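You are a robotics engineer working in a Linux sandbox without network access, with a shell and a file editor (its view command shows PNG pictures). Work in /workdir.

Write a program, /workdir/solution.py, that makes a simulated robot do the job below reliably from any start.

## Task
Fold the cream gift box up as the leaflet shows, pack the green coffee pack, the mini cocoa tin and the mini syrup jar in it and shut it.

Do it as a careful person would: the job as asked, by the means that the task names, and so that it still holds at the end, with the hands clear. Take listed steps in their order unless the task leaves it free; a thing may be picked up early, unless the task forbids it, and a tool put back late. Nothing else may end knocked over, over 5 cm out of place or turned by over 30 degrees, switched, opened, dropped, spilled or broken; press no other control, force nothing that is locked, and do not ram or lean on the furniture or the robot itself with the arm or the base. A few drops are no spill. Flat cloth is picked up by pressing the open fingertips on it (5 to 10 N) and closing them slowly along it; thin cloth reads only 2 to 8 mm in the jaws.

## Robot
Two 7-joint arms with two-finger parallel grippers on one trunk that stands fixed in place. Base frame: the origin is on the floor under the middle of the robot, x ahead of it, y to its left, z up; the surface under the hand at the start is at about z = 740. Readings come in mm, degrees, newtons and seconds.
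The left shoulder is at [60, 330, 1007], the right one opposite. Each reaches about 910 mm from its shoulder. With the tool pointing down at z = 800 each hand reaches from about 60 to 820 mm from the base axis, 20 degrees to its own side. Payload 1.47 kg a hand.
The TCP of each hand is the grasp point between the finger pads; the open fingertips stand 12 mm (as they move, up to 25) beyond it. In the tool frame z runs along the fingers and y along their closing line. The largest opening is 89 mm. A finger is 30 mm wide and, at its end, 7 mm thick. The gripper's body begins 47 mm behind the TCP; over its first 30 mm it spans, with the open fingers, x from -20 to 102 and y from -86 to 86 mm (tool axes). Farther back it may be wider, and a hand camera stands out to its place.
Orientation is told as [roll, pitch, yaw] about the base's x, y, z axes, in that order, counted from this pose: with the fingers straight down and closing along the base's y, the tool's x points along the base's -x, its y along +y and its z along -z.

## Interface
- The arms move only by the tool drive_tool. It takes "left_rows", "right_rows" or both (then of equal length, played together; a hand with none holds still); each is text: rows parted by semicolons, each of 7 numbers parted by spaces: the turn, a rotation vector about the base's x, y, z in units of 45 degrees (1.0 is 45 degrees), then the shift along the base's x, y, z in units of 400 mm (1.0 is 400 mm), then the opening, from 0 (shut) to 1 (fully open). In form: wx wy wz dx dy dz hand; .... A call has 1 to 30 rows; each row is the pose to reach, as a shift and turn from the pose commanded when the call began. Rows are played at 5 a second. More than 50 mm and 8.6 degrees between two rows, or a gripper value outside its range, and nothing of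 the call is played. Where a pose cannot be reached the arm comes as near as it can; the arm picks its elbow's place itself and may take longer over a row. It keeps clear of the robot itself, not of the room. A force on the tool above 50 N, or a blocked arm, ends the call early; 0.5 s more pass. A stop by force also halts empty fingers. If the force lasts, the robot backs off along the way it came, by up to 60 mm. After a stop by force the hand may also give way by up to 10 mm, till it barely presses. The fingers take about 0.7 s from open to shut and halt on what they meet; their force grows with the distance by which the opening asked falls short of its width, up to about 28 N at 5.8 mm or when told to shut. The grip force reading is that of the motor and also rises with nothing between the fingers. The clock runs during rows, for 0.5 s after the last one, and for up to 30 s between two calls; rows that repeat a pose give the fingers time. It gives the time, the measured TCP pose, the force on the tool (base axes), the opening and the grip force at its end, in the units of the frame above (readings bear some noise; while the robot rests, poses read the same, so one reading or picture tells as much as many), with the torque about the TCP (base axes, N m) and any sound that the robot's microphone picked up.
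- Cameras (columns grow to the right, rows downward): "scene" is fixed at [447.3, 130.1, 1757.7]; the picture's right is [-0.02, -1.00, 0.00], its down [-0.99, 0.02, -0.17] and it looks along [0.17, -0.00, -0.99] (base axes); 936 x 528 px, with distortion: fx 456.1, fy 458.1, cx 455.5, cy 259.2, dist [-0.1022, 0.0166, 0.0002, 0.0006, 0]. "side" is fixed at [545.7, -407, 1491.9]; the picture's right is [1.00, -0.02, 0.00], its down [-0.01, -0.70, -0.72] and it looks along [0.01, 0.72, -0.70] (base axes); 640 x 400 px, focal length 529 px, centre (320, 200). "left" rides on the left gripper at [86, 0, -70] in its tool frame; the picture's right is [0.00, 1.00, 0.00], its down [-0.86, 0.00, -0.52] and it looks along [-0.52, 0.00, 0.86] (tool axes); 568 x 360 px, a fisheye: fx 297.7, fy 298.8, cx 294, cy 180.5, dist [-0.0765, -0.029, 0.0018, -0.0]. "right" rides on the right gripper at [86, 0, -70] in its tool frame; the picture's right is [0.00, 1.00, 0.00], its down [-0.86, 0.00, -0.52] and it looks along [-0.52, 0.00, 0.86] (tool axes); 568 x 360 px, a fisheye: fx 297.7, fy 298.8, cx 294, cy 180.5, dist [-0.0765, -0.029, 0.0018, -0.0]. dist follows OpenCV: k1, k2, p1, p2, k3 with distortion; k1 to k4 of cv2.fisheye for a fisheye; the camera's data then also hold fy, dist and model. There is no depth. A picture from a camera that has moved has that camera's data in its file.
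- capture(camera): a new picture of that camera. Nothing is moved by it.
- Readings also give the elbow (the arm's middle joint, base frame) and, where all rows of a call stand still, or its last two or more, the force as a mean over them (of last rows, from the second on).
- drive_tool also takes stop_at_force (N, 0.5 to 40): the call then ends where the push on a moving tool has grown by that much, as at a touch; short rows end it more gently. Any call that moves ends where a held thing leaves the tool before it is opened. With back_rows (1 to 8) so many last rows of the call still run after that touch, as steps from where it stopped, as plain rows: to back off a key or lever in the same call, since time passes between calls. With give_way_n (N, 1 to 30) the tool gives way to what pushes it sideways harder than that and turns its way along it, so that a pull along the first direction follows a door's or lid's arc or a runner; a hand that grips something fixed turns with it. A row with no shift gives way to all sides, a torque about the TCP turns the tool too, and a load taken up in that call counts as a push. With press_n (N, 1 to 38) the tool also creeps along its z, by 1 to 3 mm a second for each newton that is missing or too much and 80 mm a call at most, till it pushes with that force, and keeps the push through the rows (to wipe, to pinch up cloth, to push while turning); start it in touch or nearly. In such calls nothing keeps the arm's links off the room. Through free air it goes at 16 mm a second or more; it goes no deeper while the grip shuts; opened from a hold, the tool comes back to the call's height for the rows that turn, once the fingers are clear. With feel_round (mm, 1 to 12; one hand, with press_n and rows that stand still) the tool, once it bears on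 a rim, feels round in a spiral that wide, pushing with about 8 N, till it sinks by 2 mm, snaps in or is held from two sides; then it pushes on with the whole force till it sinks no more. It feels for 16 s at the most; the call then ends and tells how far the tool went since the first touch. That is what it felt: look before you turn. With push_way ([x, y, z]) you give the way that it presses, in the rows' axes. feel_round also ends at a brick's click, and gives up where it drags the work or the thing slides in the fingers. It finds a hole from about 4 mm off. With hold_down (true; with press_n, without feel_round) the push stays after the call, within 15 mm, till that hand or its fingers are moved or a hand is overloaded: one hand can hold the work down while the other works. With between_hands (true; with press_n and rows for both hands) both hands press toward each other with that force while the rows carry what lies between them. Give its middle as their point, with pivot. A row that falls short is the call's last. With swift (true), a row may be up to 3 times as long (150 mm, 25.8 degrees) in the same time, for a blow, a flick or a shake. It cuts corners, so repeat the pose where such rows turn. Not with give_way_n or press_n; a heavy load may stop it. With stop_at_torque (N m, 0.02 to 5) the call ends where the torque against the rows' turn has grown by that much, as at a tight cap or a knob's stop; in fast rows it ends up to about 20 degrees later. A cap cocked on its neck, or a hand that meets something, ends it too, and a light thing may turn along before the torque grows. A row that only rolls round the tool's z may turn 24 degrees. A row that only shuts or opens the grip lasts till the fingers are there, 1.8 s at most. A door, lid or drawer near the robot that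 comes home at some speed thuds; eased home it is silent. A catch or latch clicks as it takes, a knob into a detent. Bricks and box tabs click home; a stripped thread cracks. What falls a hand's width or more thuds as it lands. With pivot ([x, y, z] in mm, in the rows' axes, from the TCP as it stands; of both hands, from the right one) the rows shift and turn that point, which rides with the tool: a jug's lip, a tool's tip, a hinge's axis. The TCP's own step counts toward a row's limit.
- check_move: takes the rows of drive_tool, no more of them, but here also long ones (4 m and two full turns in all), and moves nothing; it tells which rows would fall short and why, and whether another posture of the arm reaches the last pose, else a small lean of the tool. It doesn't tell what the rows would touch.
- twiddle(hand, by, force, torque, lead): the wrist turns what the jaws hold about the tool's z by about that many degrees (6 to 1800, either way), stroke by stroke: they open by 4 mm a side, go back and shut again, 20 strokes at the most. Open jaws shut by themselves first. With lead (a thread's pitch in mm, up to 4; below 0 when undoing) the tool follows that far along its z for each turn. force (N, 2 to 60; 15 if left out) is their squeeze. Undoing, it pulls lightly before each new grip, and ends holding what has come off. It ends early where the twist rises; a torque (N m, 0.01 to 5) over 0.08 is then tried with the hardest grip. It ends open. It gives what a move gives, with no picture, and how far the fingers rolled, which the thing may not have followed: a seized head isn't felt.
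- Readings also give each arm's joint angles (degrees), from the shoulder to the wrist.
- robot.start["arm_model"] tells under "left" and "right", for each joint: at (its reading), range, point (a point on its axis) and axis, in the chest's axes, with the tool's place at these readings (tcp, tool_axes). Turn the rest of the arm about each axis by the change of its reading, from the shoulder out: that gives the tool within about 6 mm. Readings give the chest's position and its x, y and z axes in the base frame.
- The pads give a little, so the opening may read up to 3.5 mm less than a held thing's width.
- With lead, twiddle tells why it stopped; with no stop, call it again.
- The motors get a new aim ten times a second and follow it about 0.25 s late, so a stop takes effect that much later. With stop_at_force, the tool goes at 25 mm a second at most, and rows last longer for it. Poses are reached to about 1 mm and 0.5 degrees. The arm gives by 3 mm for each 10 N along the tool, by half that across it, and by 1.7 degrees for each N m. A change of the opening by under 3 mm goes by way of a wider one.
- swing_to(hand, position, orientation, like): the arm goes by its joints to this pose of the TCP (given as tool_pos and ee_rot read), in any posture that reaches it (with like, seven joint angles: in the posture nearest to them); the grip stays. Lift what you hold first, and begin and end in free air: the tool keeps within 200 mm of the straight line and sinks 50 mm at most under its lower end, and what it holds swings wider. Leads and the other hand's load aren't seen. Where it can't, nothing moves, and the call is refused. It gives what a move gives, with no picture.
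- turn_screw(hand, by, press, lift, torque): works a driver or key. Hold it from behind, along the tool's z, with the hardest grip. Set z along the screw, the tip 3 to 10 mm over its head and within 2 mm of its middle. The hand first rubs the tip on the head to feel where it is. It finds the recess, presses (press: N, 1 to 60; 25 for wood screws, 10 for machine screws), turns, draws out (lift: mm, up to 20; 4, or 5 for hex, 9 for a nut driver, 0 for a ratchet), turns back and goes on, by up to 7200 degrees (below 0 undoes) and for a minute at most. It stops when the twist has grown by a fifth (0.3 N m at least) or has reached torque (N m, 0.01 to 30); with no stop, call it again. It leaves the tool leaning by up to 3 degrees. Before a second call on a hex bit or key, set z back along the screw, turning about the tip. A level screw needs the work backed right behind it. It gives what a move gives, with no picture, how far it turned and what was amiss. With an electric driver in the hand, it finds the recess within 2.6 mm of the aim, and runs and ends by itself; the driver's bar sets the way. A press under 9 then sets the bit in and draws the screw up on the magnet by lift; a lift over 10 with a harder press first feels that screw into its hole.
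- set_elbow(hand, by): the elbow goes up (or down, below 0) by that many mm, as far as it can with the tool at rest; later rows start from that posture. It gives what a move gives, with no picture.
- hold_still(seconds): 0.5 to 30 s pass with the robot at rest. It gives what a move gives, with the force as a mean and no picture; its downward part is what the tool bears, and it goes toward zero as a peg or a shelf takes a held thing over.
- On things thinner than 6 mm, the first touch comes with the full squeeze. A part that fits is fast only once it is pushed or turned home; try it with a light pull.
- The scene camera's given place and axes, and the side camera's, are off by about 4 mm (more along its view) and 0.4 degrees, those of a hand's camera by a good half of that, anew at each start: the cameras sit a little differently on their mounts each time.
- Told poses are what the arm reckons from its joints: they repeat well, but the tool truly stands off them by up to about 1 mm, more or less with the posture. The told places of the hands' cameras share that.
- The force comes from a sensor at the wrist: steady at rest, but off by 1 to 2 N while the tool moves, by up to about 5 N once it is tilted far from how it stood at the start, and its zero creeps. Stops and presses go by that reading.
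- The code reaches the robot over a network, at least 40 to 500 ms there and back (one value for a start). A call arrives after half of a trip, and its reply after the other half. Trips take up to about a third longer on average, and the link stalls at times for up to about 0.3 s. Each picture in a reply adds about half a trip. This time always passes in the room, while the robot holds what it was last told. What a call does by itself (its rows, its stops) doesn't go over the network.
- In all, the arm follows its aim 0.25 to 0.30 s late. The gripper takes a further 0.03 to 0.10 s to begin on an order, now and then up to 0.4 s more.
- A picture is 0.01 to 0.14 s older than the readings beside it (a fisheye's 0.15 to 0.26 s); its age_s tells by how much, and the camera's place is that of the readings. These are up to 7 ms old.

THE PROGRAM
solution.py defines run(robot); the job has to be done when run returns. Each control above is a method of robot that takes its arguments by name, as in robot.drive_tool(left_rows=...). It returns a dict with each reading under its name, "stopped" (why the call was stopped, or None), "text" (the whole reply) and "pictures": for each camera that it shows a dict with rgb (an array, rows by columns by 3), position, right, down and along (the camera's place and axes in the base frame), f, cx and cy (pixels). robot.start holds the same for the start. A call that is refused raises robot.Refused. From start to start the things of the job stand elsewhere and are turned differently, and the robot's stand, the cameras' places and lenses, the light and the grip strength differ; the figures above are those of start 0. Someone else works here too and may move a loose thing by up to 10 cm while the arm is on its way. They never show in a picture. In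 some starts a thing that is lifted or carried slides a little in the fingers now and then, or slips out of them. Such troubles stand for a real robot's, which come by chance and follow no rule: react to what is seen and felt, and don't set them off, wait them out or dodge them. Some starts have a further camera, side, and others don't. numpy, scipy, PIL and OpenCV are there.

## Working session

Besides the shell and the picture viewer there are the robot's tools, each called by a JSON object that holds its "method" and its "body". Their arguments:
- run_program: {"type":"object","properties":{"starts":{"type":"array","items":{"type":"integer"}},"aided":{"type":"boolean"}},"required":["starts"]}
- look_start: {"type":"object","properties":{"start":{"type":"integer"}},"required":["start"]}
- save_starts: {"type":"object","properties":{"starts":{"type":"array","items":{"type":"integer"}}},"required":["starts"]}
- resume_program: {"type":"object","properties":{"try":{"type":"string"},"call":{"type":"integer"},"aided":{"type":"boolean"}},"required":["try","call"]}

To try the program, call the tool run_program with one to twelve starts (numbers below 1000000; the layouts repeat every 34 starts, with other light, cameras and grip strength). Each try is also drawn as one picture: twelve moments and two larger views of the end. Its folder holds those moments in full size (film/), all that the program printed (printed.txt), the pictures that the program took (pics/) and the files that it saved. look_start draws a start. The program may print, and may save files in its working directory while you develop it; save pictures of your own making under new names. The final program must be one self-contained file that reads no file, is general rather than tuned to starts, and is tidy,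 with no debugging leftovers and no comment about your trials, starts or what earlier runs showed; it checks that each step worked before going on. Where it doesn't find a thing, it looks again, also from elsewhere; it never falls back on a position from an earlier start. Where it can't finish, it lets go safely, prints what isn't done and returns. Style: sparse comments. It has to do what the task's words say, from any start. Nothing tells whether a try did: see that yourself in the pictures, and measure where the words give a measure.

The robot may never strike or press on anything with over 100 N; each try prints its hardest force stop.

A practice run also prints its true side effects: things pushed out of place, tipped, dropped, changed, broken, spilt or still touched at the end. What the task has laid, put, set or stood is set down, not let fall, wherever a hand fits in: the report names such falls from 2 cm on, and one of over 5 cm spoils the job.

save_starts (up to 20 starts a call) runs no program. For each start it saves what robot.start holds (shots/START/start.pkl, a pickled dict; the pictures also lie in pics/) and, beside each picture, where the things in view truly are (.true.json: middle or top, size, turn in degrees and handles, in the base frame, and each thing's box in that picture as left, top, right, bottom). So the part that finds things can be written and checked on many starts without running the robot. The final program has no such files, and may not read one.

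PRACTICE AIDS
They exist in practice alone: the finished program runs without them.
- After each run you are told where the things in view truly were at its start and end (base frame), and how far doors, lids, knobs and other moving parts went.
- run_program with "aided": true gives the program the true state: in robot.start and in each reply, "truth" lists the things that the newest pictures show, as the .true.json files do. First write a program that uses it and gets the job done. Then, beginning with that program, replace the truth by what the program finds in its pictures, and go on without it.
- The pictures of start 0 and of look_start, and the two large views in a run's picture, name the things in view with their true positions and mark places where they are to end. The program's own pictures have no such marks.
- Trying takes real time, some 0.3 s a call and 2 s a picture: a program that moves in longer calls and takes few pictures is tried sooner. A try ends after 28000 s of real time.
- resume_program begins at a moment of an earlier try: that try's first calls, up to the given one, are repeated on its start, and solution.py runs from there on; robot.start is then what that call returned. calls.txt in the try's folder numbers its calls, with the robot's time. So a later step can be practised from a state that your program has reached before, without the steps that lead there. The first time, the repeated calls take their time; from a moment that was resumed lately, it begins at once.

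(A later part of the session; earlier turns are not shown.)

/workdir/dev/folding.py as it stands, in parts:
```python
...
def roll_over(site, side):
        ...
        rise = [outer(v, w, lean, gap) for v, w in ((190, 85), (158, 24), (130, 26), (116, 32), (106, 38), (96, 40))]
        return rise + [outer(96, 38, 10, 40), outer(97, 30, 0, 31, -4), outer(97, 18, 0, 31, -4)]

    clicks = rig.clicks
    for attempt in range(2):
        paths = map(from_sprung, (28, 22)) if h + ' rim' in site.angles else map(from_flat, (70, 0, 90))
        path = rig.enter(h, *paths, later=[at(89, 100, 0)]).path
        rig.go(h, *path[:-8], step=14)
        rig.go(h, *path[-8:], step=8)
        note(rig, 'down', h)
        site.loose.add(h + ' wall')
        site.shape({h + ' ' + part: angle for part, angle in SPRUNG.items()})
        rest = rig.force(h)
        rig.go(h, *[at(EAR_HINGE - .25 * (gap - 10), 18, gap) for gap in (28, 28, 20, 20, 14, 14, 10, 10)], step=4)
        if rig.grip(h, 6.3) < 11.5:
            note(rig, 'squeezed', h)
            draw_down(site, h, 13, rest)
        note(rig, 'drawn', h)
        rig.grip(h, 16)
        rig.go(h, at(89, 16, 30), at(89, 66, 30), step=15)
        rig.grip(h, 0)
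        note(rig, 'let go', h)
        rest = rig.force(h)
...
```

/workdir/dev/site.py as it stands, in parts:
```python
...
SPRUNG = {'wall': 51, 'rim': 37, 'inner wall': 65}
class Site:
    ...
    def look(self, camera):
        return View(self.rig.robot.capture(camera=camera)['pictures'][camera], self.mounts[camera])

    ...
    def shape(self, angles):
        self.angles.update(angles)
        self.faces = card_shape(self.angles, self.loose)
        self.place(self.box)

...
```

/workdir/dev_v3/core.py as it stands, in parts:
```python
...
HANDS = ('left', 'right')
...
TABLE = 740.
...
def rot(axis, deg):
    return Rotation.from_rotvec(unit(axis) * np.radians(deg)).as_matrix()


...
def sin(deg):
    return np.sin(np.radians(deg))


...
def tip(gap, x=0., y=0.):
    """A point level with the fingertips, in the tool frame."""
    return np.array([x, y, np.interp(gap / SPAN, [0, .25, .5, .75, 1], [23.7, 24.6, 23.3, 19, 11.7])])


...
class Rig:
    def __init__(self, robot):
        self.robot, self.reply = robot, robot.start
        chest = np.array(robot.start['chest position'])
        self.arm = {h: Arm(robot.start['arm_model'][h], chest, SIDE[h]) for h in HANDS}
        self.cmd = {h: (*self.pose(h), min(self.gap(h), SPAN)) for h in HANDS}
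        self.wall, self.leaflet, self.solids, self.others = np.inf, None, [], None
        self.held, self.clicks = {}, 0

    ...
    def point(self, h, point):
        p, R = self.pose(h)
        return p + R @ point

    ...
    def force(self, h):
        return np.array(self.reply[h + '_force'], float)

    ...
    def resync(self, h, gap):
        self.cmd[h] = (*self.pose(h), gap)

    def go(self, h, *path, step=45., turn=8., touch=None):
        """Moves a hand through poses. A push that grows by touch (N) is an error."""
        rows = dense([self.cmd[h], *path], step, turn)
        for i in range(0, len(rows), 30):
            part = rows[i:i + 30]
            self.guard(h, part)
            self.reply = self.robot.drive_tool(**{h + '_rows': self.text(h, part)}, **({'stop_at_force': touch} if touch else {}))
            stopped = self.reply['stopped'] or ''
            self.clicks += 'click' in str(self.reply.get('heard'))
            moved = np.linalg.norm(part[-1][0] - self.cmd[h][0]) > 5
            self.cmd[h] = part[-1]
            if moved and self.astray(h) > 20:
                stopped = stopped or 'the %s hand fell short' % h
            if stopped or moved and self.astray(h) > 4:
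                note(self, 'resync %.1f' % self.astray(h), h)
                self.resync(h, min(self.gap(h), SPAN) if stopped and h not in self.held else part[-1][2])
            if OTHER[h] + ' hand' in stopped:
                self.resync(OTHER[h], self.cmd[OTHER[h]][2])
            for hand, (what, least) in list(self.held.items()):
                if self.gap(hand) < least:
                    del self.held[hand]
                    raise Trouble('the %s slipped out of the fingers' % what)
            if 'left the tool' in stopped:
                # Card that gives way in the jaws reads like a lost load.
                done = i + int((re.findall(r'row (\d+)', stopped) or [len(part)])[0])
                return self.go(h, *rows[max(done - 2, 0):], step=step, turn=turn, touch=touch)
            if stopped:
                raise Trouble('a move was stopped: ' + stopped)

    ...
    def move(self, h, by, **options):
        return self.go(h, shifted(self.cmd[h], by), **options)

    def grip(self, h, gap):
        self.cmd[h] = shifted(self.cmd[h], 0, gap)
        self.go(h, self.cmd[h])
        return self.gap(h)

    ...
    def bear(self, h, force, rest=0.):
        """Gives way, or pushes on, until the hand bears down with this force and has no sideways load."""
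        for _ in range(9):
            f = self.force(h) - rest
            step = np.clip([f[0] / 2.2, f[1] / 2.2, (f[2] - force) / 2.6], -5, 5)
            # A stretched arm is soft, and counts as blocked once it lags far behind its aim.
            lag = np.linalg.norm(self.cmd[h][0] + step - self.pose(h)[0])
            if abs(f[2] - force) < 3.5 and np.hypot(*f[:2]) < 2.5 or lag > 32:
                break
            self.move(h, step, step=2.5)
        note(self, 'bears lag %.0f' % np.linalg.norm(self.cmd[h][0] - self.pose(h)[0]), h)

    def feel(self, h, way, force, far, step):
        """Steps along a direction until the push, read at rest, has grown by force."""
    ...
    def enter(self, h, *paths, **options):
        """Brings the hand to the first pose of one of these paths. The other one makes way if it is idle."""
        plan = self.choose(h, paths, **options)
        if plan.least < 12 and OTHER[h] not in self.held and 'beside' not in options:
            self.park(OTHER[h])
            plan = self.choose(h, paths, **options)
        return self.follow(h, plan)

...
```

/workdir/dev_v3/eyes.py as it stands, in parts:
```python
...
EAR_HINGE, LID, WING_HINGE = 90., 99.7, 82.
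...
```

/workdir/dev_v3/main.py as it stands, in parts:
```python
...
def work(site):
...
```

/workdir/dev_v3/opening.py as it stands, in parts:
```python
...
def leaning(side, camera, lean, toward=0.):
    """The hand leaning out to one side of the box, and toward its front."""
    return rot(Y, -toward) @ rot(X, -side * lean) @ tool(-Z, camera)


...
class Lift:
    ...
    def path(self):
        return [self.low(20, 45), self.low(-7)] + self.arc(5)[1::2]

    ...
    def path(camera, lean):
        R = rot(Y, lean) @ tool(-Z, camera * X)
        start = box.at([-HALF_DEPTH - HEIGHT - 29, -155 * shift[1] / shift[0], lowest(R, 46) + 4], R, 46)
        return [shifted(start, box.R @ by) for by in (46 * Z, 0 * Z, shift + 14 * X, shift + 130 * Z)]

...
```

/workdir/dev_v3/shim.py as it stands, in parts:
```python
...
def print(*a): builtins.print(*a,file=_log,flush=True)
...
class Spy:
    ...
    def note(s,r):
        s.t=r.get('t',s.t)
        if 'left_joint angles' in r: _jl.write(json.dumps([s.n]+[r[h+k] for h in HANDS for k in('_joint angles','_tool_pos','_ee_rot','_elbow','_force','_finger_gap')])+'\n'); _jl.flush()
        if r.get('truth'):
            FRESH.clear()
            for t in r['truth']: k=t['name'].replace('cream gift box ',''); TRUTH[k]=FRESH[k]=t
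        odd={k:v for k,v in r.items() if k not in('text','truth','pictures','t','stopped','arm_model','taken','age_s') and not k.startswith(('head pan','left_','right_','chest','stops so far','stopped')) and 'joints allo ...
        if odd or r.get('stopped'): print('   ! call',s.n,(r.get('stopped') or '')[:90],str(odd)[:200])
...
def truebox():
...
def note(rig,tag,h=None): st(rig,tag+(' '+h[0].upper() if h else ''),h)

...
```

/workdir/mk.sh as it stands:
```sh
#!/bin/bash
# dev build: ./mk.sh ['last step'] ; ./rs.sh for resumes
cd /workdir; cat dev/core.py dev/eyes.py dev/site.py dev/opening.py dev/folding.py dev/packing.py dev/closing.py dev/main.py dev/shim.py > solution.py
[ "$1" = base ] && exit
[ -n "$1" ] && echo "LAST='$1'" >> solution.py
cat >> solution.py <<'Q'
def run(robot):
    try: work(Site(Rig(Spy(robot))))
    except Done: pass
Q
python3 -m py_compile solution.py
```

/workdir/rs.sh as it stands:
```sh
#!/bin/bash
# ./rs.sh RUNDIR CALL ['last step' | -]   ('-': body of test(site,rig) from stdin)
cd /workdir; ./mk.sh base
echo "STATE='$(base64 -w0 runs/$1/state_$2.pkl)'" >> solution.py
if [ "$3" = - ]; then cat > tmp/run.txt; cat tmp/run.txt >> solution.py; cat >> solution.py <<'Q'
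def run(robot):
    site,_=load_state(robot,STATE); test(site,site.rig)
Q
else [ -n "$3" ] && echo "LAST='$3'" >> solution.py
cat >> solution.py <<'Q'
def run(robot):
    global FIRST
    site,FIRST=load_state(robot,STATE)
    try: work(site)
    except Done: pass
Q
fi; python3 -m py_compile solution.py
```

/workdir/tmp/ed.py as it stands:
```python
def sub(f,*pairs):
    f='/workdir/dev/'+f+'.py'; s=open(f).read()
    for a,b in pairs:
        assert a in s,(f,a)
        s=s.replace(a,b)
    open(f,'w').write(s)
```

```bash
cd /workdir && python3 - <<'P'
import sys
sys.path.insert(0,'tmp')
from ed import sub
sub('folding',("""        rig.go(h, *path[-8:], step=8)
        note(rig, 'down', h)
        site.loose.add(h + ' wall')
        site.shape({h + ' ' + part: angle for part, angle in SPRUNG.items()})
""","""        site.loose.add(h + ' wall')
        site.shape({h + ' ' + part: angle for part, angle in SPRUNG.items()})
        rig.go(h, *path[-8:], step=8)
        note(rig, 'down', h)
"""))
sub('core',("self.held, self.clicks = {}, 0","self.held, self.clicks, self.slack = {}, 0, 32."),
("""            moved = np.linalg.norm(part[-1][0] - self.cmd[h][0]) > 5
""","""            self.slack -= 4 * ('blocked' in stopped and self.slack > 20)
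            moved = np.linalg.norm(part[-1][0] - self.cmd[h][0]) > 5
"""),("or lag > 32:","or lag > self.slack:"))
P
./rs.sh 093_start224 177 - <<'P'
def test(site,rig):
    global draw_down, FIRST, LAST
    real=draw_down; n=[0]
    def staged(site,h,floor,rest,forward=0.):
        if h=='right' and not n[0]:
            n[0]=1; floor=13.5
        real(site,h,floor,rest,forward)
        print('tip',rig.point(h,tip(0))[2]-TABLE)
    draw_down=staged
    g=site.gauge
    site.gauge=lambda name,usual: max(g(name,usual),81) if usual==86 else g(name,usual)
    FIRST,LAST='lock the left wall','lock the right wall'
    try: work(site)
    except Done: pass
P
```

```text
(no output)
```

{"method": "resume_program", "body": {"try": "093_start224", "call": 177, "aided": true}}

```text
start 224: the program ran to its end; ended at 800 s after 296 calls; force stops 1, the hardest at 50 N; side effects: none; picture: runs/094_start224/film.png
truly, at the start (base frame, mm): cream gift box middle [489.0, 233.0, 741.0], turned -70.0 degrees; green coffee pack middle [724.0, 505.0, 756.0], turned -91.0 degrees; cream gift box inside top [493.0, 234.0, 743.0], turned -70.0 degrees; mini cocoa tin middle [449.0, 559.0, 758.0], turned -128.0 degrees; mini syrup jar middle [541.0, 556.0, 760.0], turned -9.0 degrees; cream gift box right front ear middle [457.0, 101.0, 741.0], turned to -0.0 degrees (shut 90.0, open 0.0); cream gift box right wall top middle [540.0, 94.0, 741.0], turned to -0.0 degrees (shut 90.0, open 0.0); cream gift box right outer wall middle [530.0, 121.0, 741.0], turned to -0.0 degrees (shut 90.0, open 0.0); cream gift box right inner wall middle [550.0, 68.0, 741.0], turned to 0.0 degrees (shut 90.0, open 0.0); cream gift box front wall middle [417.0, 206.0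, 741.0], turned to 0.0 degrees (shut 90.0, open 0.0); cream gift box right back ear middle [599.0, 153.0, 741.0], turned to 0.0 degrees (shut 90.0, open 0.0); cream gift box left inner wall middle [429.0, 398.0, 741.0], turned to 0.0 degrees (shut 90.0, open 0.0); cream gift box left wall top middle [439.0, 372.0, 741.0], turned to -0.0 degrees (shut 90.0, open 0.0); cream gift box back wall middle [562.0, 259.0, 741.0], turned to -0.0 degrees (shut 90.0, open 0.0); cream gift box left outer wall middle [449.0, 344.0, 741.0], turned to -0.0 degrees (shut 90.0, open 0.0); cream gift box right lid wing middle [668.0, 191.0, 741.0], turned to 0.0 degrees (shut 90.0, open 0.0)
truly, at the end (base frame, mm): cream gift box middle [465.0, 73.0, 741.0], turned -91.0 degrees; green coffee pack middle [724.0, 505.0, 756.0], turned -91.0 degrees; cream gift box inside top [469.0, 73.0, 743.0], turned -91.0 degrees; mini cocoa tin middle [449.0, 559.0, 758.0], turned -128.0 degrees; mini syrup jar middle [541.0, 556.0, 760.0], turned -9.0 degrees; cream gift box left inner wall middle [467.0, 184.0, 794.0], turned to 71.6 degrees (shut 90.0, open 0.0); cream gift box left front ear middle [412.0, 169.0, 774.0], turned to 76.2 degrees (shut 90.0, open 0.0); cream gift box left wall top middle [467.0, 205.0, 779.0], turned to 36.9 degrees (shut 90.0, open 0.0); cream gift box left lid wing middle [553.0, 172.0, 837.0], turned to 0.1 degrees (shut 90.0, open 0.0); cream gift box left outer wall middle [467.0, 185.0, 758.0], turned to 41.3 degrees (shut 90.0, open 0.0); cream gift box left back ear middle [506.0, 167.0, 772.0], turned to 78.1 degrees (shut 90.0, open 0.0); cream gift box front wall middle [395.0, 74.0, 759.0], turned to 43.4 degrees (shut 90.0, open 0.0); cream gift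 box tuck flap middle [576.0, 71.0, 904.0], turned to -0.3 degrees (shut 90.0, open 0.0); cream gift box lid middle [551.0, 71.0, 836.0], turned to -0.0 degrees (shut 90.0, open 0.0); cream gift box back wall middle [525.0, 72.0, 766.0], turned to 69.8 degrees (shut 90.0, open 0.0); cream gift box right inner wall middle [462.0, -93.0, 782.0], turned to 0.9 degrees (shut 90.0, open 0.0)
truly, parts that move: cream gift box right front ear turns from 90 (shut) to 0 (open) degrees: -0 at the start, -0 to 155.2 on the way, 79 at the end; cream gift box right wall top turns from 90 (shut) to 0 (open) degrees: -0 at the start, -0 to 7.8 on the way, 0.9 at the end; cream gift box right outer wall turns from 90 (shut) to 0 (open) degrees: -0 at the start, -0 to 82 on the way, 28.5 at the end; cream gift box right inner wall turns from 90 (shut) to 0 (open) degrees: 0 at the start, 0 to 6.8 on the way, 0.9 at the end; cream gift box front wall turns from 90 (shut) to 0 (open) degrees: 0 at the start, 0 to 92.1 on the way, 43.4 at the end; cream gift box right back ear turns from 90 (shut) to 0 (open) degrees: 0 at the start, -0.7 to 147.7 on the way, 75.6 at the end; cream gift box left inner wall turns from 90 (shut) to 0 (open) degrees: 0 at the start, 0 to 122 on the way, 71.6 at the end; cream gift box left wall top turns from 90 (shut) to 0 (open) degrees: -0 at the start, -0 to 68.4 on the way, 36.9 at the end
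```

```bash
cd /workdir && cut -c1-200 runs/094_start224/log.txt | grep -v '^   swing' | sed 's/ Rfe.*box/ box/' | head -90
```

```text
== lock the left wall c177 t330 F=88 B=62 Lfe=81 Lbe=78 Lo=32 box[469, 83, 743] 0 t1
locate [468.1  83.7] -1.0 share 0.57/0.64 c179 t330 F=88 B=62 Lfe=81 Lbe=78 Lo=32 box[469, 83, 743] 0 t1
plan 0 least 28 R c179 t330 F[-0.1 -0.3  0.5] gap0.0/19.4 F=88 B=62 Lfe=81 Lbe=78 Lo=32 box[469, 83, 743] 0 t1
take pair of ears R c183 t341 F[-0.3 -1.2  0.2] gap3.3/21.6 F=88 B~62 Lfe=81 Lbe=78 Lo=32 box[469, 83, 742] 0 t1
bears lag 6 R c191 t350 F[1.1 1.4 6.6] gap3.3/21.5 F=90 B~62 Lfe=83 Lbe=78 Lo=26 box[469, 83, 742] 0 t0
tip 11.218809566918253
ears R c191 t350 F[1.1 1.4 6.6] gap3.3/21.5 F=90 B~62 Lfe=83 Lbe=78 Lo=26 box[469, 83, 742] 0 t0
gauge back 81 (63/1) c193 t350 F=90 B~62 Lfe=83 Lbe=78 Lo=27 box[469, 83, 742] 0 t0
gauge front 90 (3/0) c197 t354 F=90 B=81 Lfe=83 Lbe~78 Lo~27 box[469, 82, 742] 0 t0
plan 1 least 31 swing L c197 t354 F[-0.5  0.4 -0.2] gap24.0/0.0 F=90 B=81 Lfe=83 Lbe~78 Lo~27 box[469, 82, 742] 0 t0
down L c202 t370 F[-0.4 -1.1  0.8] gap36.0/0.6 F=91 B~81 Lfe=90 Lbe=90 Lo=90 Lt=68 Li=85 box[469, 81, 741] -1 t0
squeezed L c204 t374 F[-0.6 -2.  -0.6] gap9.3/6.8 F~91 B~81 Lfe=90 Lbe=90 Lo=90 Lt=67 Li=113 box[470, 82, 742] -1 t0
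bears lag 5 L c206 t376 F[-0.2  0.2  7.4] gap9.6/7.2 F~91 B~81 Lfe=90 Lbe=90 Lo=90 Lt=67 Li=113 box[470, 82, 741] -1 t0
tip 12.842446239800893
drawn L c206 t376 F[-0.2  0.2  7.4] gap9.6/7.2 F~91 B~81 Lfe=90 Lbe=90 Lo=90 Lt=67 Li=113 box[470, 82, 741] -1 t0
let go L c209 t381 F[-0.3 -0.1 -0.4] gap0.0/19.3 F~91 B~81 Lfe=86 Lbe=78 Lo=44 Lt=40 Li=72 box[470, 82, 741] -1 t0
bears lag 15 L c221 t393 F[-1.8 -2.3 29.4] gap0.0/17.9 F~91 B~81 Lfe=88 Lbe=107 Lo=52 Lt=38 Li=84 box[470, 82, 741] -1 t0
rim at 56.3 L c221 t393 F[-1.8 -2.3 29.4] gap0.0/17.9 F~91 B~81 Lfe=88 Lbe=107 Lo=52 Lt=38 Li=84 box[470, 82, 741] -1 t0
plan 0 least 29 swing L c222 t394 F[-0.2 -0.2 -0.7] gap0.0/19.2 F=92 B~81 Lfe=88 Lbe~107 Lo~52 Lt=37 Li=64 box[469, 82, 742] -1 t0
down L c227 t406 F[-0.2 -0.9  0.6] gap30.9/0.3 F=92 B~84 Lfe=89 Lbe=89 Lo=88 Lt=51 Li=103 box[470, 80, 741] -1 t0
squeezed L c229 t410 F[-0.8 -2.5 -0.7] gap9.6/6.3 F~92 B~84 Lfe=90 Lbe=90 Lo=90 Lt=58 Li=121 box[470, 82, 742] -1 t0
bears lag 4 L c231 t412 F[-1.7  0.   6.1] gap9.3/5.9 F~92 B~84 Lfe=90 Lbe=90 Lo=90 Lt=60 Li=119 box[470, 82, 741] -1 t0
tip 11.960324038322597
drawn L c231 t412 F[-1.7  0.   6.1] gap9.3/5.9 F~92 B~84 Lfe=90 Lbe=90 Lo=90 Lt=60 Li=119 box[470, 82, 741] -1 t0
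let go L c234 t416 F[-0.2 -0.4 -0.3] gap0.0/18.0 F~92 B~84 Lfe=87 Lbe=78 Lo=41 Lt=38 Li=75 box[470, 81, 741] -1 t0
bears lag 14 L c240 t423 F[-0.6 -1.5 25.2] gap0.0/17.9 F~92 B~84 Lfe=87 Lbe=82 Lo=38 Lt=40 Li=84 box[470, 81, 741] -1 t0
rim at 57.3 L c240 t423 F[-0.6 -1.5 25.2] gap0.0/17.9 F~92 B~84 Lfe=87 Lbe=82 Lo=38 Lt=40 Li=84 box[470, 81, 741] -1 t0
Trouble in the step "lock the left wall": the tabs of the left wall did not click home
plan 0 least 32 swing L c244 t429 F[-0.1 -0.3 -0.4] gap0.0/19.2 F=43 B=68 Lfe~87 Lbe~82 Lo~38 Lt~37 Li=70 box[467, 75, 741] -1 t0
plan 0 least 86 swing R c247 t438 F[0.1 0.2 0.6] gap20.7/0.0 F=43 B=68 Lfe=76 Lbe~82 Lo~38 Lt~37 Li~70 box[467, 75, 741] -1 t0
== lock the left wall c250 t446 F=43 B=68 Lfe=76 Lbe=78 Lo=41 Lt=37 Li=70 box[467, 75, 741] -1 t0
locate [466.5  76.7] -4.1 share 0.26/0.26 c252 t446 F=43 B=68 Lfe=76 Lbe=78 Lo=41 Lt=37 Li=70 box[467, 75, 741] -1 t0
plan 0 least 75 swing L c252 t446 F[-0.4  0.1 -0.4] gap39.9/0.0 F=43 B=68 Lfe=76 Lbe=78 Lo=41 Lt=37 Li=70 box[467, 75, 741] -1 t0
locate [464.5  75.7] 0.9 share 0.05/0.01 c258 t456 F=43 B=68 Lfe=76 Lbe=78 Lo=41 Lt=37 Li=70 box[467, 75, 741] -1 t0
plan 0 least 67 swing L c258 t456 F[-0.4  0.2 -0.3] gap88.8/0.1 F=43 B=68 Lfe=76 Lbe=78 Lo=41 Lt=37 Li=70 box[467, 75, 741] -1 t0
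locate [468.1  75.2] -1.1 share 0.18/0.16 c264 t464 F=43 B=68 Lfe~76 Lbe~78 Lo~41 Lt~37 Li~70 box[467, 75, 741] -1 t0
plan 0 least 65 L c264 t464 F[-0.5  0.  -0.5] gap88.8/0.0 F=43 B=68 Lfe~76 Lbe~78 Lo~41 Lt~37 Li~70 box[467, 75, 741] -1 t0
gauge front 40 (29/3) c268 t469 F~43 B=68 Lfe=76 Lbe=78 Lo=41 Lt=37 Li=70 box[467, 75, 741] -1 t0
spot coffee pack [725.5 502.1] -3 0.39 c269 t469 F~43 B=68 Lfe=76 Lbe=78 Lo=41 Lt=37 Li=70 box[467, 75, 741] -1 t0
plan 2 least -32 swing R c269 t469 F[0.1 0.  0.4] gap39.9/0.1 F~43 B=68 Lfe=76 Lbe=78 Lo=41 Lt=37 Li=70 box[467, 75, 741] -1 t0
Trouble in the step "lock the left wall": the right arm has no room for its next move
plan 0 least 85 L c269 t469 F[-0.5  0.  -0.5] gap88.8/0.1 F~43 B=68 Lfe=76 Lbe=78 Lo=41 Lt=37 Li=70 box[467, 75, 741] -1 t0
== lock the left wall c270 t481 F=43 B=68 Lfe=76 Lbe=78 Lo=41 Lt=37 Li=70 box[467, 75, 741] -1 t0
locate [467.3  73.1] -0.9 share 1.00/1.00 c272 t481 F=43 B=68 Lfe=76 Lbe=78 Lo=41 Lt=37 Li=70 box[467, 75, 741] -1 t0
gauge front 44 (19/3) c274 t481 F=43 B=68 Lfe=76 Lbe=78 Lo=41 Lt=37 Li=70 box[467, 75, 741] -1 t0
spot coffee pack [726.4 502.9] -2 1.00 c275 t481 F=43 B=68 Lfe=76 Lbe=78 Lo=41 Lt=37 Li=70 box[467, 75, 741] -1 t0
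spot cocoa tin [451.7 557.7] 4 1.00 c275 t481 F=43 B=68 Lfe=76 Lbe=78 Lo=41 Lt=37 Li=70 box[467, 75, 741] -1 t0
spot syrup jar [544.4 555.3] 25 0.91 c275 t481 F=43 B=68 Lfe=76 Lbe=78 Lo=41 Lt=37 Li=70 box[467, 75, 741] -1 t0
plan 0 least 21 R c275 t481 F[-0.1  0.   0.4] gap39.9/0.0 F=43 B=68 Lfe=76 Lbe=78 Lo=41 Lt=37 Li=70 box[467, 75, 741] -1 t0
locate [467.2  72.8] -0.4 share 1.00/0.73 c278 t487 F=43 B=68 Lfe=76 Lbe~78 Lo~41 Lt~37 Li=70 box[467, 75, 741] -1 t0
take front wall R c281 t495 F[ 1.3 -0.7  4. ] gap2.7/16.3 F=60 B=67 Lfe=76 Lbe~78 Lo~41 Lt~37 Li=70 box[470, 75, 741] 0 t0
bears lag 2 R c283 t498 F[ 0.8 -0.7  3.8] gap3.3/16.4 F=89 B=66 Lfe=84 Lbe~78 Lo~41 Lt~37 Li=70 box[468, 84, 741] 0 t0
plan 0 least 65 L c283 t498 F[-0.4  0.1 -0.4] gap39.6/0.0 F=89 B=66 Lfe=84 Lbe~78 Lo~41 Lt~37 Li=70 box[468, 84, 741] 0 t0
locate [468.   82.3] -0.8 share 0.51/0.50 c287 t501 F=89 B=66 Lfe=84 Lbe~78 Lo~41 Lt~37 Li~70 box[468, 84, 741] 0 t0
plan 0 least 2 swing L c287 t501 F[-0.6  0.1 -0.6] gap88.8/0.0 F=89 B=66 Lfe=84 Lbe~78 Lo~41 Lt~37 Li~70 box[468, 84, 741] 0 t0
take front wall L c292 t515 F[-1.7  0.4 -0.2] gap3.3/20.6 F=90 B~66 Lfe=85 Lbe=78 Lo=42 Lt=37 Li=70 box[468, 84, 741] -1 t0
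locate [467.3  82.5] -1.8 share 0.40/0.15 c296 t517 F=89 B=66 Lfe=84 Lbe=78 Lo=42 Lt=37 Li=70 box[469, 84, 742] -1 t1
plan 0 least 30 swing R c296 t517 F[ 0.  -0.1  0.3] gap24.0/0.0 F=89 B=66 Lfe=84 Lbe=78 Lo=42 Lt=37 Li=70 box[469, 84, 742] -1 t1
take pair of ears R c302 t535 F[-0.2  0.1  0.6] gap3.3/21.5 F=89 B~66 Lfe=84 Lbe=78 Lo=42 Lt=37 Li=70 box[469, 84, 742] -1 t1
bears lag 7 R c311 t545 F[1.9 1.6 9.1] gap3.3/20.5 F=91 B~66 Lfe=86 Lbe=85 Lo=42 Lt=37 Li=70 box[468, 84, 742] -1 t0
tip 7.332214245645332
ears R c311 t545 F[1.9 1.6 9.1] gap3.3/20.5 F=91 B~66 Lfe=86 Lbe=85 Lo=42 Lt=37 Li=70 box[468, 84, 742] -1 t0
gauge back 90 (39/0) c313 t545 F=91 B~66 Lfe=86 Lbe=85 Lo=42 Lt=37 Li=70 box[468, 84, 742] -1 t0
gauge front 90 (3/0) c317 t549 F=91 B=90 Lfe=86 Lbe~85 Lo~42 Lt~37 Li=70 box[468, 83, 742] -1 t0
plan 0 least 28 swing L c317 t549 F[-0.7  0.1  0.1] gap24.0/0.0 F=91 B=90 Lfe=86 Lbe~85 Lo~42 Lt~37 Li=70 box[468, 83, 742] -1 t0
down L c322 t562 F[-0.6 -0.9  0.9] gap30.9/0.3 F~91 B~90 Lfe=89 Lbe=89 Lo=88 Lt=52 Li=102 box[469, 82, 741] -2 t0
squeezed L c324 t567 F[-1.2 -2.8 -0.3] gap9.3/15.2 F~91 B~90 Lfe=90 Lbe=90 Lo=90 Lt=59 Li=120 box[469, 83, 742] -2 t0
bears lag 5 L c327 t571 F[-0.3 -1.3  7.2] gap9.3/6.7 F~91 B~90 Lfe=90 Lbe=90 Lo=90 Lt=63 Li=116 box[469, 83, 741] -2 t0
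tip 7.454245708777194
drawn L c327 t571 F[-0.3 -1.3  7.2] gap9.3/6.7 F~91 B~90 Lfe=90 Lbe=90 Lo=90 Lt=63 Li=116 box[469, 83, 741] -2 t0
let go L c330 t575 F[-0.5 -0.4 -0.1] gap0.0/18.8 F~91 B~90 Lfe=86 Lbe=85 Lo=40 Lt=39 Li=74 box[469, 83, 741] -2 t0
bears lag 15 L c340 t585 F[-1.  -0.1 28.2] gap0.0/17.8 F~91 B~90 Lfe=86 Lbe=86 Lo=33 Lt=41 Li=87 box[469, 83, 741] -2 t0
rim at 53.9 L c340 t585 F[-1.  -0.1 28.2] gap0.0/17.8 F~91 B~90 Lfe=86 Lbe=86 Lo=33 Lt=41 Li=87 box[469, 83, 741] -2 t0
plan 0 least 28 swing L c341 t587 F[-0.5 -0.4 -0.5] gap0.0/18.8 F=91 B~90 Lfe=86 Lbe~86 Lo~33 Lt=37 Li=71 box[468, 83, 742] -2 t0
down L c346 t598 F[-0.5 -0.7  0.6] gap30.9/0.4 F~91 B~90 Lfe=89 Lbe=89 Lo=88 Lt=51 Li=102 box[469, 83, 741] -2 t0
squeezed L c348 t603 F[-0.9 -2.6 -0.5] gap9.3/6.2 F~91 B~90 Lfe=90 Lbe=90 Lo=90 Lt=59 Li=120 box[469, 83, 742] -2 t0
bears lag 4 L c350 t605 F[-1.1 -0.6  6.8] gap9.3/6.1 F~91 B~90 Lfe=90 Lbe=90 Lo=90 Lt=61 Li=119 box[469, 83, 741] -2 t0
tip 12.148381675220094
drawn L c350 t605 F[-1.1 -0.6  6.8] gap9.3/6.1 F~91 B~90 Lfe=90 Lbe=90 Lo=90 Lt=61 Li=119 box[469, 83, 741] -2 t0
let go L c353 t610 F[-0.2 -0.4 -0.1] gap0.0/18.6 F~91 B~90 Lfe=86 Lbe=86 Lo=39 Lt=39 Li=74 box[469, 83, 741] -2 t0
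bears lag 14 L c362 t619 F[-0.1  0.  25.8] gap0.0/18.3 F~91 B~90 Lfe=86 Lbe=86 Lo=33 Lt=41 Li=87 box[469, 83, 741] -2 t0
rim at 53.7 L c362 t619 F[-0.1  0.  25.8] gap0.0/18.3 F~91 B~90 Lfe=86 Lbe=86 Lo=33 Lt=41 Li=87 box[469, 83, 741] -2 t0
Trouble in the step "lock the left wall": the tabs of the left wall did not click home
plan 0 least 32 swing L c366 t625 F[-0.5 -0.1 -0.3] gap0.0/18.4 F=43 B=68 Lfe~86 Lbe~86 Lo~33 Lt~37 Li=71 box[465, 77, 741] -2 t0
plan 0 least 35 swing R c369 t634 F[ 0.2 -0.3  0. ] gap20.7/0.1 F=43 B=68 Lfe=76 Lbe~86 Lo~33 Lt~37 Li~71 box[465, 77, 741] -2 t0
== lock the left wall c372 t642 F=43 B=68 Lfe=76 Lbe=78 Lo=42 Lt=37 Li=71 box[465, 77, 741] -2 t0
locate [463.1  77.8] -4.4 share 0.32/0.17 c374 t642 F=43 B=68 Lfe=76 Lbe=78 Lo=42 Lt=37 Li=71 box[465, 77, 741] -2 t0
gauge front 44 (22/1) c376 t642 F=43 B=68 Lfe=76 Lbe=78 Lo=42 Lt=37 Li=71 box[465, 77, 741] -2 t0
spot coffee pack [726.3 503. ] -1 1.00 c377 t642 F=43 B=68 Lfe=76 Lbe=78 Lo=42 Lt=37 Li=71 box[465, 77, 741] -2 t0
spot cocoa tin [451.6 557.8] 3 0.99 c377 t642 F=43 B=68 Lfe=76 Lbe=78 Lo=42 Lt=37 Li=71 box[465, 77, 741] -2 t0
```

```bash
cd /workdir && cat > tmp/t1.txt <<'P'
def test(site,rig):
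    global VERB
    for h in HANDS: rig.resync(h, 31 if h=='left' else 0)
    rig.held={'right':('pair of ears',1.5)}
    site.look('scene'); site.look('left')
    box=site.box=truebox(); side=1; h='left'
    def at(v, w, gap, lean=0, point=None, u=-4, yaw=0):
        return box.at([u, side * v, w], leaning(side, rot(Z, side * yaw) @ -X, lean, 8), gap, point)
    def show(tag):
        site.look('left'); st(rig,tag+' w%.1f'%(rig.point(h,tip(0))[2]-TABLE),h)
    rest=rig.force(h)
    rig.go(h, *[at(EAR_HINGE - .25 * (gap - 10), 18, gap) for gap in (28, 28, 20, 20, 14, 14, 10, 10)], step=4); show('10')
    rig.go(h, at(90,18,12), at(90,32,12), step=6); show('up')
    rig.grip(h,PINCH); show('pinch')
    for _ in range(10):
        f = box.R.T @ (rig.force(h) - rest)
        if rig.point(h, tip(0))[2] < TABLE + 13 or f[2] > 38: break
        rig.move(h, box.R @ [f[0] / 5, np.clip(f[1] / 2, -2, 2), -5 if f[2] < 22 else -2.5], step=3); show('draw')
    rig.bear(h,5,rest); show('bear')
    rig.grip(h, 16); show('16')
    rig.go(h, at(89, 16, 30), at(89, 66, 30), step=15); show('out')
P
(echo PINCH=0; cat tmp/t1.txt) | ./rs.sh 093_start224 177 -
```

```text
(no output)
```

{"method": "resume_program", "body": {"try": "094_start224", "call": 227, "aided": true}}

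```text
start 224: the program ran to its end; ended at 434 s after 36 calls; force stops 0; side effects: gift right front ear is still touched; gift right back ear is still touched; picture: runs/095_start224/film.png
truly, at the start (base frame, mm): cream gift box middle [489.0, 233.0, 741.0], turned -70.0 degrees; green coffee pack middle [724.0, 505.0, 756.0], turned -91.0 degrees; cream gift box inside top [493.0, 234.0, 743.0], turned -70.0 degrees; mini cocoa tin middle [449.0, 559.0, 758.0], turned -128.0 degrees; mini syrup jar middle [541.0, 556.0, 760.0], turned -9.0 degrees; cream gift box right front ear middle [457.0, 101.0, 741.0], turned to -0.0 degrees (shut 90.0, open 0.0); cream gift box right wall top middle [540.0, 94.0, 741.0], turned to -0.0 degrees (shut 90.0, open 0.0); cream gift box right outer wall middle [530.0, 121.0, 741.0], turned to -0.0 degrees (shut 90.0, open 0.0); cream gift box right inner wall middle [550.0, 68.0, 741.0], turned to 0.0 degrees (shut 90.0, open 0.0); cream gift box front wall middle [417.0, 206.0, 741.0], turned to 0.0 degrees (shut 90.0, open 0.0); cream gift box right back ear middle [599.0, 153.0, 741.0], turned to 0.0 degrees (shut 90.0, open 0.0); cream gift box left inner wall middle [429.0, 398.0, 741.0], turned to 0.0 degrees (shut 90.0, open 0.0); cream gift box left wall top middle [439.0, 372.0, 741.0], turned to -0.0 degrees (shut 90.0, open 0.0); cream gift box back wall middle [562.0, 259.0, 741.0], turned to -0.0 degrees (shut 90.0, open 0.0); cream gift box left outer wall middle [449.0, 344.0, 741.0], turned to -0.0 degrees (shut 90.0, open 0.0); cream gift box right lid wing middle [668.0, 191.0, 741.0], turned to 0.0 degrees (shut 90.0, open 0.0)
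truly, at the end (base frame, mm): cream gift box middle [470.0, 81.0, 742.0], turned -91.0 degrees; green coffee pack middle [724.0, 505.0, 756.0], turned -91.0 degrees; cream gift box inside top [474.0, 81.0, 743.0], turned -91.0 degrees; mini cocoa tin middle [449.0, 559.0, 758.0], turned -128.0 degrees; mini syrup jar middle [541.0, 556.0, 760.0], turned -9.0 degrees; cream gift box right front ear middle [440.0, -9.0, 765.0], turned to 89.5 degrees (shut 90.0, open 0.0); cream gift box right outer wall middle [468.0, -34.0, 756.0], turned to 34.5 degrees (shut 90.0, open 0.0); cream gift box left inner wall middle [472.0, 183.0, 797.0], turned to 70.9 degrees (shut 90.0, open 0.0); cream gift box right back ear middle [500.0, -10.0, 768.0], turned to 89.5 degrees (shut 90.0, open 0.0); cream gift box right wall top middle [467.0, -57.0, 772.0], turned to 1.2 degrees (shut 90.0, open 0.0); cream gift box left wall top middle [472.0, 206.0, 785.0], turned to 37.2 degrees (shut 90.0, open 0.0); cream gift box left front ear middle [443.0, 172.0, 765.0], turned to 87.7 degrees (shut 90.0, open 0.0); cream gift box left outer wall middle [472.0, 190.0, 762.0], turned to 51.8 degrees (shut 90.0, open 0.0); cream gift box right inner wall middle [467.0, -80.0, 789.0], turned to 1.2 degrees (shut 90.0, open 0.0); cream gift box left lid wing middle [535.0, 180.0, 843.0], turned to 0.7 degrees (shut 90.0, open 0.0); cream gift box left back ear middle [504.0, 174.0, 768.0], turned to 81.3 degrees (shut 90.0, open 0.0)
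truly, parts that move: cream gift box right front ear turns from 90 (shut) to 0 (open) degrees: -0 at the start, -0 to 93.3 on the way, 89.5 at the end; cream gift box right wall top turns from 90 (shut) to 0 (open) degrees: -0 at the start, -0 to 1.3 on the way, 1.2 at the end; cream gift box right outer wall turns from 90 (shut) to 0 (open) degrees: -0 at the start, -0 to 34.9 on the way, 34.5 at the end; cream gift box right inner wall turns from 90 (shut) to 0 (open) degrees: 0 at the start, 0 to 1.4 on the way, 1.2 at the end; cream gift box front wall turns from 90 (shut) to 0 (open) degrees: 0 at the start, 0 to 92.1 on the way, 91.8 at the end; cream gift box right back ear turns from 90 (shut) to 0 (open) degrees: 0 at the start, 0 to 92.8 on the way, 89.5 at the end; cream gift box left inner wall turns from 90 (shut) to 0 (open) degrees: 0 at the start, 0 to 121.9 on the way, 70.9 at the end; cream gift box left wall top turns from 90 (shut) to 0 (open) degrees: -0 at the start, -0 to 68.2 on the way, 37.2 at the end
```

```bash
cd /workdir && cut -c1-200 runs/095_start224/log.txt | sed 's/ Rfe.*box/ box/; s/ c[0-9]* t[0-9]*//; s/ F[=~][0-9]* B/ B/; s/ Lfe.* Lo/ Lo/' | head -40; sed -n '48,54p' runs/094_start224/calls.txt | cut -c1-100; wc -l runs/094_start224/calls.txt
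```

```text
10 w17.9 F[-0.8 -2.4 -0.3] gap11.7/2.1 B~62 Lo=90 Lt=54 Li=122 box[470, 81, 742] -1 t0
up w31.4 F[-0.4 -2.1 -1.5] gap12.3/1.1 B~62 Lo=90 Lt=54 Li=118 box[470, 81, 742] -1 t1
pinch w30.8 F[-0.8  1.6 -0.3] gap9.3/23.8 B~62 Lo=91 Lt=58 Li=122 box[470, 81, 742] -1 t0
draw w29.3 F[-2.7 -1.2  5.8] gap9.3/24.3 B~62 Lo=90 Lt=59 Li=121 box[470, 80, 741] -1 t0
draw w29.3 F[-6.6  0.4 17.4] gap9.3/23.8 B~62 Lo=90 Lt=59 Li=120 box[470, 80, 741] -1 t0
draw w28.8 F[-7.  -0.4 25.3] gap9.3/23.7 B~62 Lo=90 Lt=60 Li=119 box[470, 80, 741] -1 t0
draw w27.4 F[-4.6  0.2 25.8] gap9.3/23.7 B~62 Lo=90 Lt=61 Li=118 box[470, 80, 741] -1 t0
draw w25.4 F[-1.3 -0.7 26.6] gap9.3/23.7 B~62 Lo=90 Lt=62 Li=118 box[471, 80, 741] -1 t0
draw w22.8 F[-0.6 -1.  26. ] gap9.3/23.8 B~62 Lo=90 Lt=63 Li=117 box[471, 80, 741] -1 t0
draw w20.7 F[-0.4  0.2 25.9] gap9.3/24.3 B~62 Lo=90 Lt=64 Li=116 box[471, 80, 741] -1 t0
draw w18.1 F[ 0.6 -1.1 26.5] gap9.3/23.9 B~62 Lo=90 Lt=65 Li=115 box[470, 80, 741] -1 t0
draw w15.4 F[-0.1  0.2 25.7] gap9.3/24.2 B~62 Lo=90 Lt=66 Li=114 box[470, 80, 741] -1 t0
draw w13.6 F[ 0.4 -1.9 26. ] gap9.3/24.0 B~62 Lo=90 Lt=67 Li=113 box[470, 80, 741] -1 t0
bears lag 5 L F[ 1.5 -2.1  7. ] gap9.3/24.1 B~62 Lo=90 Lt=67 Li=113 box[470, 80, 741] -1 t0
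bear w13.4 F[ 1.5 -2.1  7. ] gap9.3/24.1 B~62 Lo=90 Lt=67 Li=113 box[470, 80, 741] -1 t0
16 w13.7 F[ 0.2 -1.3 -0.1] gap16.5/1.2 B~62 Lo=90 Lt=62 Li=112 box[470, 80, 741] -1 t0
out w65.4 F[ 0.2 -0.2 -0.4] gap30.3/0.1 B~62 Lo=52 Lt=37 Li=71 box[470, 81, 742] -1 t0
48 93.1 s drive_tool
49 96.3 s swing_to
50 97.6 s drive_tool
51 101.7 s drive_tool
52 101.9 s capture
53 102.2 s capture
54 106.9 s drive_tool
473 runs/094_start224/calls.txt
```

```bash
cd /workdir && cat > tmp/t1.txt <<'P'
def test(site,rig):
    global VERB
    for h in HANDS: rig.resync(h, 31 if h=='left' else 0)
    rig.held={'right':('pair of ears',1.5)}
    site.look('scene'); site.look('left')
    box=site.box=truebox(); side=1; h='left'
    def at(v, w, gap, lean=0, point=None, u=-4, yaw=0):
        return box.at([u, side * v, w], leaning(side, rot(Z, side * yaw) @ -X, lean, 8), gap, point)
    def outer(v, w, lean, gap, u=-4):
        return at(v, w, gap, lean, tip(gap, 0, side * gap / 2), u)
    def show(tag):
        site.look('left'); st(rig,tag+' w%.1f'%(rig.point(h,tip(0))[2]-TABLE),h)
    rest=rig.force(h)
    rig.go(h, outer(96,40,0,31), outer(95,45,25,40), step=8); show('open')
    for p in ((95,46,35,24),(95,46,30,19),(95,44,22,17),(95,42,14,15),(95,38,6,14),(95.5,33,0,13),(95.5,26,0,12)):
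        rig.go(h, outer(*p), step=4); show(str(p))
    rig.grip(h,6.3); show('pinch')
    for _ in range(10):
        f = box.R.T @ (rig.force(h) - rest)
        if rig.point(h, tip(0))[2] < TABLE + 10 or f[2] > 38: break
        rig.move(h, box.R @ [f[0] / 5, np.clip(f[1] / 2, -2, 2), -5 if f[2] < 22 else -2.5], step=3); show('draw')
    rig.bear(h,5,rest); show('bear')
    rig.grip(h, 16); show('16')
    rig.go(h, at(89, 16, 30), at(89, 66, 30), step=15); show('out')
P
(cat tmp/t1.txt) | ./rs.sh 093_start224 177 -
cat > tmp/sh.sh <<'P'
cut -c1-200 /workdir/runs/$1/log.txt | grep -v '^   swing' | sed 's/ Rfe.*box/ box/; s/ c[0-9]* t[0-9]*//; s/ F[=~][0-9]* B/ B/; s/ Lfe.* Lo/ Lo/; s/ box.*//'
P
chmod +x tmp/sh.sh
```

```text
(no output)
```

{"method": "resume_program", "body": {"try": "094_start224", "call": 322, "aided": true}}

```text
start 224: the program ran to its end; ended at 592 s after 37 calls; force stops 0; side effects: gift right front ear is still touched; gift right back ear is still touched; gift right side is still touched; picture: runs/096_start224/film.png
truly, at the start (base frame, mm): cream gift box middle [489.0, 233.0, 741.0], turned -70.0 degrees; green coffee pack middle [724.0, 505.0, 756.0], turned -91.0 degrees; cream gift box inside top [493.0, 234.0, 743.0], turned -70.0 degrees; mini cocoa tin middle [449.0, 559.0, 758.0], turned -128.0 degrees; mini syrup jar middle [541.0, 556.0, 760.0], turned -9.0 degrees; cream gift box right front ear middle [457.0, 101.0, 741.0], turned to -0.0 degrees (shut 90.0, open 0.0); cream gift box right wall top middle [540.0, 94.0, 741.0], turned to -0.0 degrees (shut 90.0, open 0.0); cream gift box right outer wall middle [530.0, 121.0, 741.0], turned to -0.0 degrees (shut 90.0, open 0.0); cream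 gift box right inner wall middle [550.0, 68.0, 741.0], turned to 0.0 degrees (shut 90.0, open 0.0); cream gift box front wall middle [417.0, 206.0, 741.0], turned to 0.0 degrees (shut 90.0, open 0.0); cream gift box right back ear middle [599.0, 153.0, 741.0], turned to 0.0 degrees (shut 90.0, open 0.0); cream gift box left inner wall middle [429.0, 398.0, 741.0], turned to 0.0 degrees (shut 90.0, open 0.0); cream gift box left wall top middle [439.0, 372.0, 741.0], turned to -0.0 degrees (shut 90.0, open 0.0); cream gift box back wall middle [562.0, 259.0, 741.0], turned to -0.0 degrees (shut 90.0, open 0.0); cream gift box left outer wall middle [449.0, 344.0, 741.0], turned to -0.0 degrees (shut 90.0, open 0.0); cream gift box right lid wing middle [668.0, 191.0, 741.0], turned to 0.0 degrees (shut 90.0, open 0.0)
truly, at the end (base frame, mm): cream gift box middle [469.0, 83.0, 742.0], turned -92.0 degrees; green coffee pack middle [724.0, 505.0, 756.0], turned -91.0 degrees; cream gift box inside top [473.0, 83.0, 743.0], turned -92.0 degrees; mini cocoa tin middle [449.0, 559.0, 758.0], turned -128.0 degrees; mini syrup jar middle [541.0, 556.0, 760.0], turned -9.0 degrees; cream gift box right front ear middle [437.0, -6.0, 766.0], turned to 89.8 degrees (shut 90.0, open 0.0); cream gift box right outer wall middle [465.0, -33.0, 753.0], turned to 26.1 degrees (shut 90.0, open 0.0); cream gift box right back ear middle [496.0, -8.0, 766.0], turned to 89.9 degrees (shut 90.0, open 0.0); cream gift box left inner wall middle [472.0, 185.0, 798.0], turned to 70.2 degrees (shut 90.0, open 0.0); cream gift box right wall top middle [464.0, -59.0, 765.0], turned to 1.1 degrees (shut 90.0, open 0.0); cream gift box left wall top middle [473.0, 208.0, 785.0], turned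 to 37.0 degrees (shut 90.0, open 0.0); cream gift box left lid wing middle [525.0, 181.0, 844.0], turned to 0.7 degrees (shut 90.0, open 0.0); cream gift box left front ear middle [443.0, 175.0, 766.0], turned to 86.5 degrees (shut 90.0, open 0.0); cream gift box left outer wall middle [472.0, 192.0, 762.0], turned to 51.8 degrees (shut 90.0, open 0.0); cream gift box left back ear middle [502.0, 174.0, 766.0], turned to 85.6 degrees (shut 90.0, open 0.0); cream gift box right inner wall middle [464.0, -84.0, 779.0], turned to 1.1 degrees (shut 90.0, open 0.0)
truly, parts that move: cream gift box right front ear turns from 90 (shut) to 0 (open) degrees: -0 at the start, -0 to 91.9 on the way, 89.8 at the end; cream gift box right wall top turns from 90 (shut) to 0 (open) degrees: -0 at the start, -0 to 1.2 on the way, 1.1 at the end; cream gift box right outer wall turns from 90 (shut) to 0 (open) degrees: -0 at the start, -0 to 34.5 on the way, 26.1 at the end; cream gift box right inner wall turns from 90 (shut) to 0 (open) degrees: 0 at the start, 0 to 1.3 on the way, 1.1 at the end; cream gift box front wall turns from 90 (shut) to 0 (open) degrees: 0 at the start, 0 to 92 on the way, 91.1 at the end; cream gift box right back ear turns from 90 (shut) to 0 (open) degrees: 0 at the start, 0 to 91.4 on the way, 89.9 at the end; cream gift box left inner wall turns from 90 (shut) to 0 (open) degrees: 0 at the start, 0 to 120.7 on the way, 70.2 at the end; cream gift box left wall top turns from 90 (shut) to 0 (open) degrees: -0 at the start, -0 to 63.8 on the way, 37 at the end
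```

```bash
cd /workdir && tmp/sh.sh 096_start224 | head -40
```

```text
open w52.8 F[0.5 1.1 0. ] gap40.5/0.4 B~62 Lo=87 Lt=37 Li=70
(95, 46, 35, 24) w53.3 F[0.7 1.  0.1] gap24.3/0.4 B~62 Lo=87 Lt=37 Li=70
(95, 46, 30, 19) w51.1 F[-0.3  0.8  1.2] gap19.2/0.5 B~62 Lo=88 Lt=40 Li=79
   ! call 186 stopped in row 1 (left hand): the held thing left the tool; the commanded pose is now the  {}
resync 0.9 L F[0.  0.2 0.7] gap17.7/0.8 B~62 Lo=87 Lt=45 Li=92
(95, 44, 22, 17) w48.0 F[0.3 1.2 0.5] gap18.0/1.7 B~62 Lo=87 Lt=45 Li=91
(95, 42, 14, 15) w44.3 F[0.1 0.5 0.4] gap15.6/2.0 B~62 Lo=88 Lt=54 Li=99
(95, 38, 6, 14) w40.3 F[0.1 0.  2.6] gap15.3/1.3 B~62 Lo=88 Lt=55 Li=105
(95.5, 33, 0, 13) w33.4 F[-0.1 -1.  -0.8] gap14.1/2.0 B~62 Lo=90 Lt=54 Li=114
(95.5, 26, 0, 12) w26.5 F[-0.3 -1.8  0.8] gap12.0/0.8 B~62 Lo=90 Lt=59 Li=116
pinch w26.4 F[-0.3  0.4 -0.2] gap9.3/6.3 B~62 Lo=90 Lt=60 Li=120
draw w24.2 F[-2.6  1.   6.5] gap9.3/6.6 B~62 Lo=90 Lt=61 Li=119
draw w20.2 F[-0.7 -0.2  7.1] gap9.3/6.2 B~62 Lo=90 Lt=61 Li=119
draw w15.6 F[-0.6 -0.2  7.3] gap9.3/6.1 B~62 Lo=90 Lt=61 Li=118
draw w10.0 F[-0.6 -1.1  7.1] gap9.3/6.8 B~62 Lo=90 Lt=62 Li=118
draw w6.7 F[-1.3 -0.2  9.8] gap9.3/6.4 B~62 Lo=90 Lt=64 Li=116
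bears lag 4 L F[ 1.3 -2.3  5. ] gap9.3/6.4 B~62 Lo=90 Lt=64 Li=116
bear w6.2 F[ 1.3 -2.3  5. ] gap9.3/6.4 B~62 Lo=90 Lt=64 Li=116
16 w6.5 F[-0.6 -1.3  0.5] gap16.5/0.6 B~62 Lo=90 Lt=61 Li=114
out w66.2 F[-0.6 -0.2 -0.4] gap30.3/0.0 B~62 Lo=52 Lt=37 Li=70
```

```bash
cd /workdir && cat > tmp/t1.txt <<'P'
def test(site,rig):
    global VERB
    for h in HANDS: rig.resync(h, 31 if h=='left' else 0)
    rig.held={'right':('pair of ears',1.5)}
    site.look('scene'); site.look('left')
    box=site.box=truebox(); side=1; h='left'
    site.shape({'back':88,'left wall':51,'left rim':37,'left inner wall':65})
    def at(v, w, gap, lean=0, point=None, u=-4, yaw=0):
        return box.at([u, side * v, w], leaning(side, rot(Z, side * yaw) @ -X, lean, 8), gap, point)
    def outer(v, w, lean, gap, u=-4):
        return at(v, w, gap, lean, tip(gap, 0, side * gap / 2), u)
    def show(tag):
        site.look('left'); st(rig,tag+' w%.1f'%(rig.point(h,tip(0))[2]-TABLE),h)
    rig.go(h, at(89,18,31), at(89,100,31), step=15)
    steps=((160,70,50),(134,46,50),(118,53,50),(104,57,48),(94,57,45),(91,55,30),(90,53,15),(89.5,51,5),(89,48.5,0),(88.5,47,-6))
    path=[at(v,w,0,lean,yaw=90) for v,w,lean in steps]
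    rig.enter(h,path)
    for p,s in zip(path,steps):
        rig.go(h,p,step=6); show(str(s))
    rig.go(h,at(92,58,0,0,yaw=90),at(120,75,0,10,yaw=90),at(120,110,0,10,yaw=90),step=8); show('off')
    lean=28; gap = 26 / sin(lean)
    path=[outer(v, w, lean, gap,-12) for v, w in ((190, 85), (158, 24), (130, 26), (116, 32), (106, 38), (96, 40))]+[outer(96, 38, 10, 40,-12), outer(97, 30, 0, 31, -4), outer(97, 18, 0, 31, -4)]
    rig.enter(h,path); rig.go(h,*path,step=8); show('down')
    rest=rig.force(h)
    rig.go(h, *[at(EAR_HINGE - .25 * (gap - 10), 18, gap) for gap in (28, 28, 20, 20, 14, 14, 10, 10)], step=4); show('10')
    rig.grip(h,6.3); show('pinch')
    draw_down(site,h,10,rest); show('drawn')
    rig.grip(h, 16); show('16')
    rig.go(h, at(89, 16, 30), at(89, 66, 30), step=15); show('out')
    rig.grip(h,0); rest=rig.force(h); rig.go(h, at(89, 60, 0), step=10)
    if rig.feel(h, -Z, 3, 8, 2): rig.bear(h,28,rest)
    show('pressed')
    rig.go(h, at(89, 64, 0), at(89, 100, 0), step=15); show('end')
P
(cat tmp/t1.txt) | ./rs.sh 093_start224 177 -
```

```text
(no output)
```

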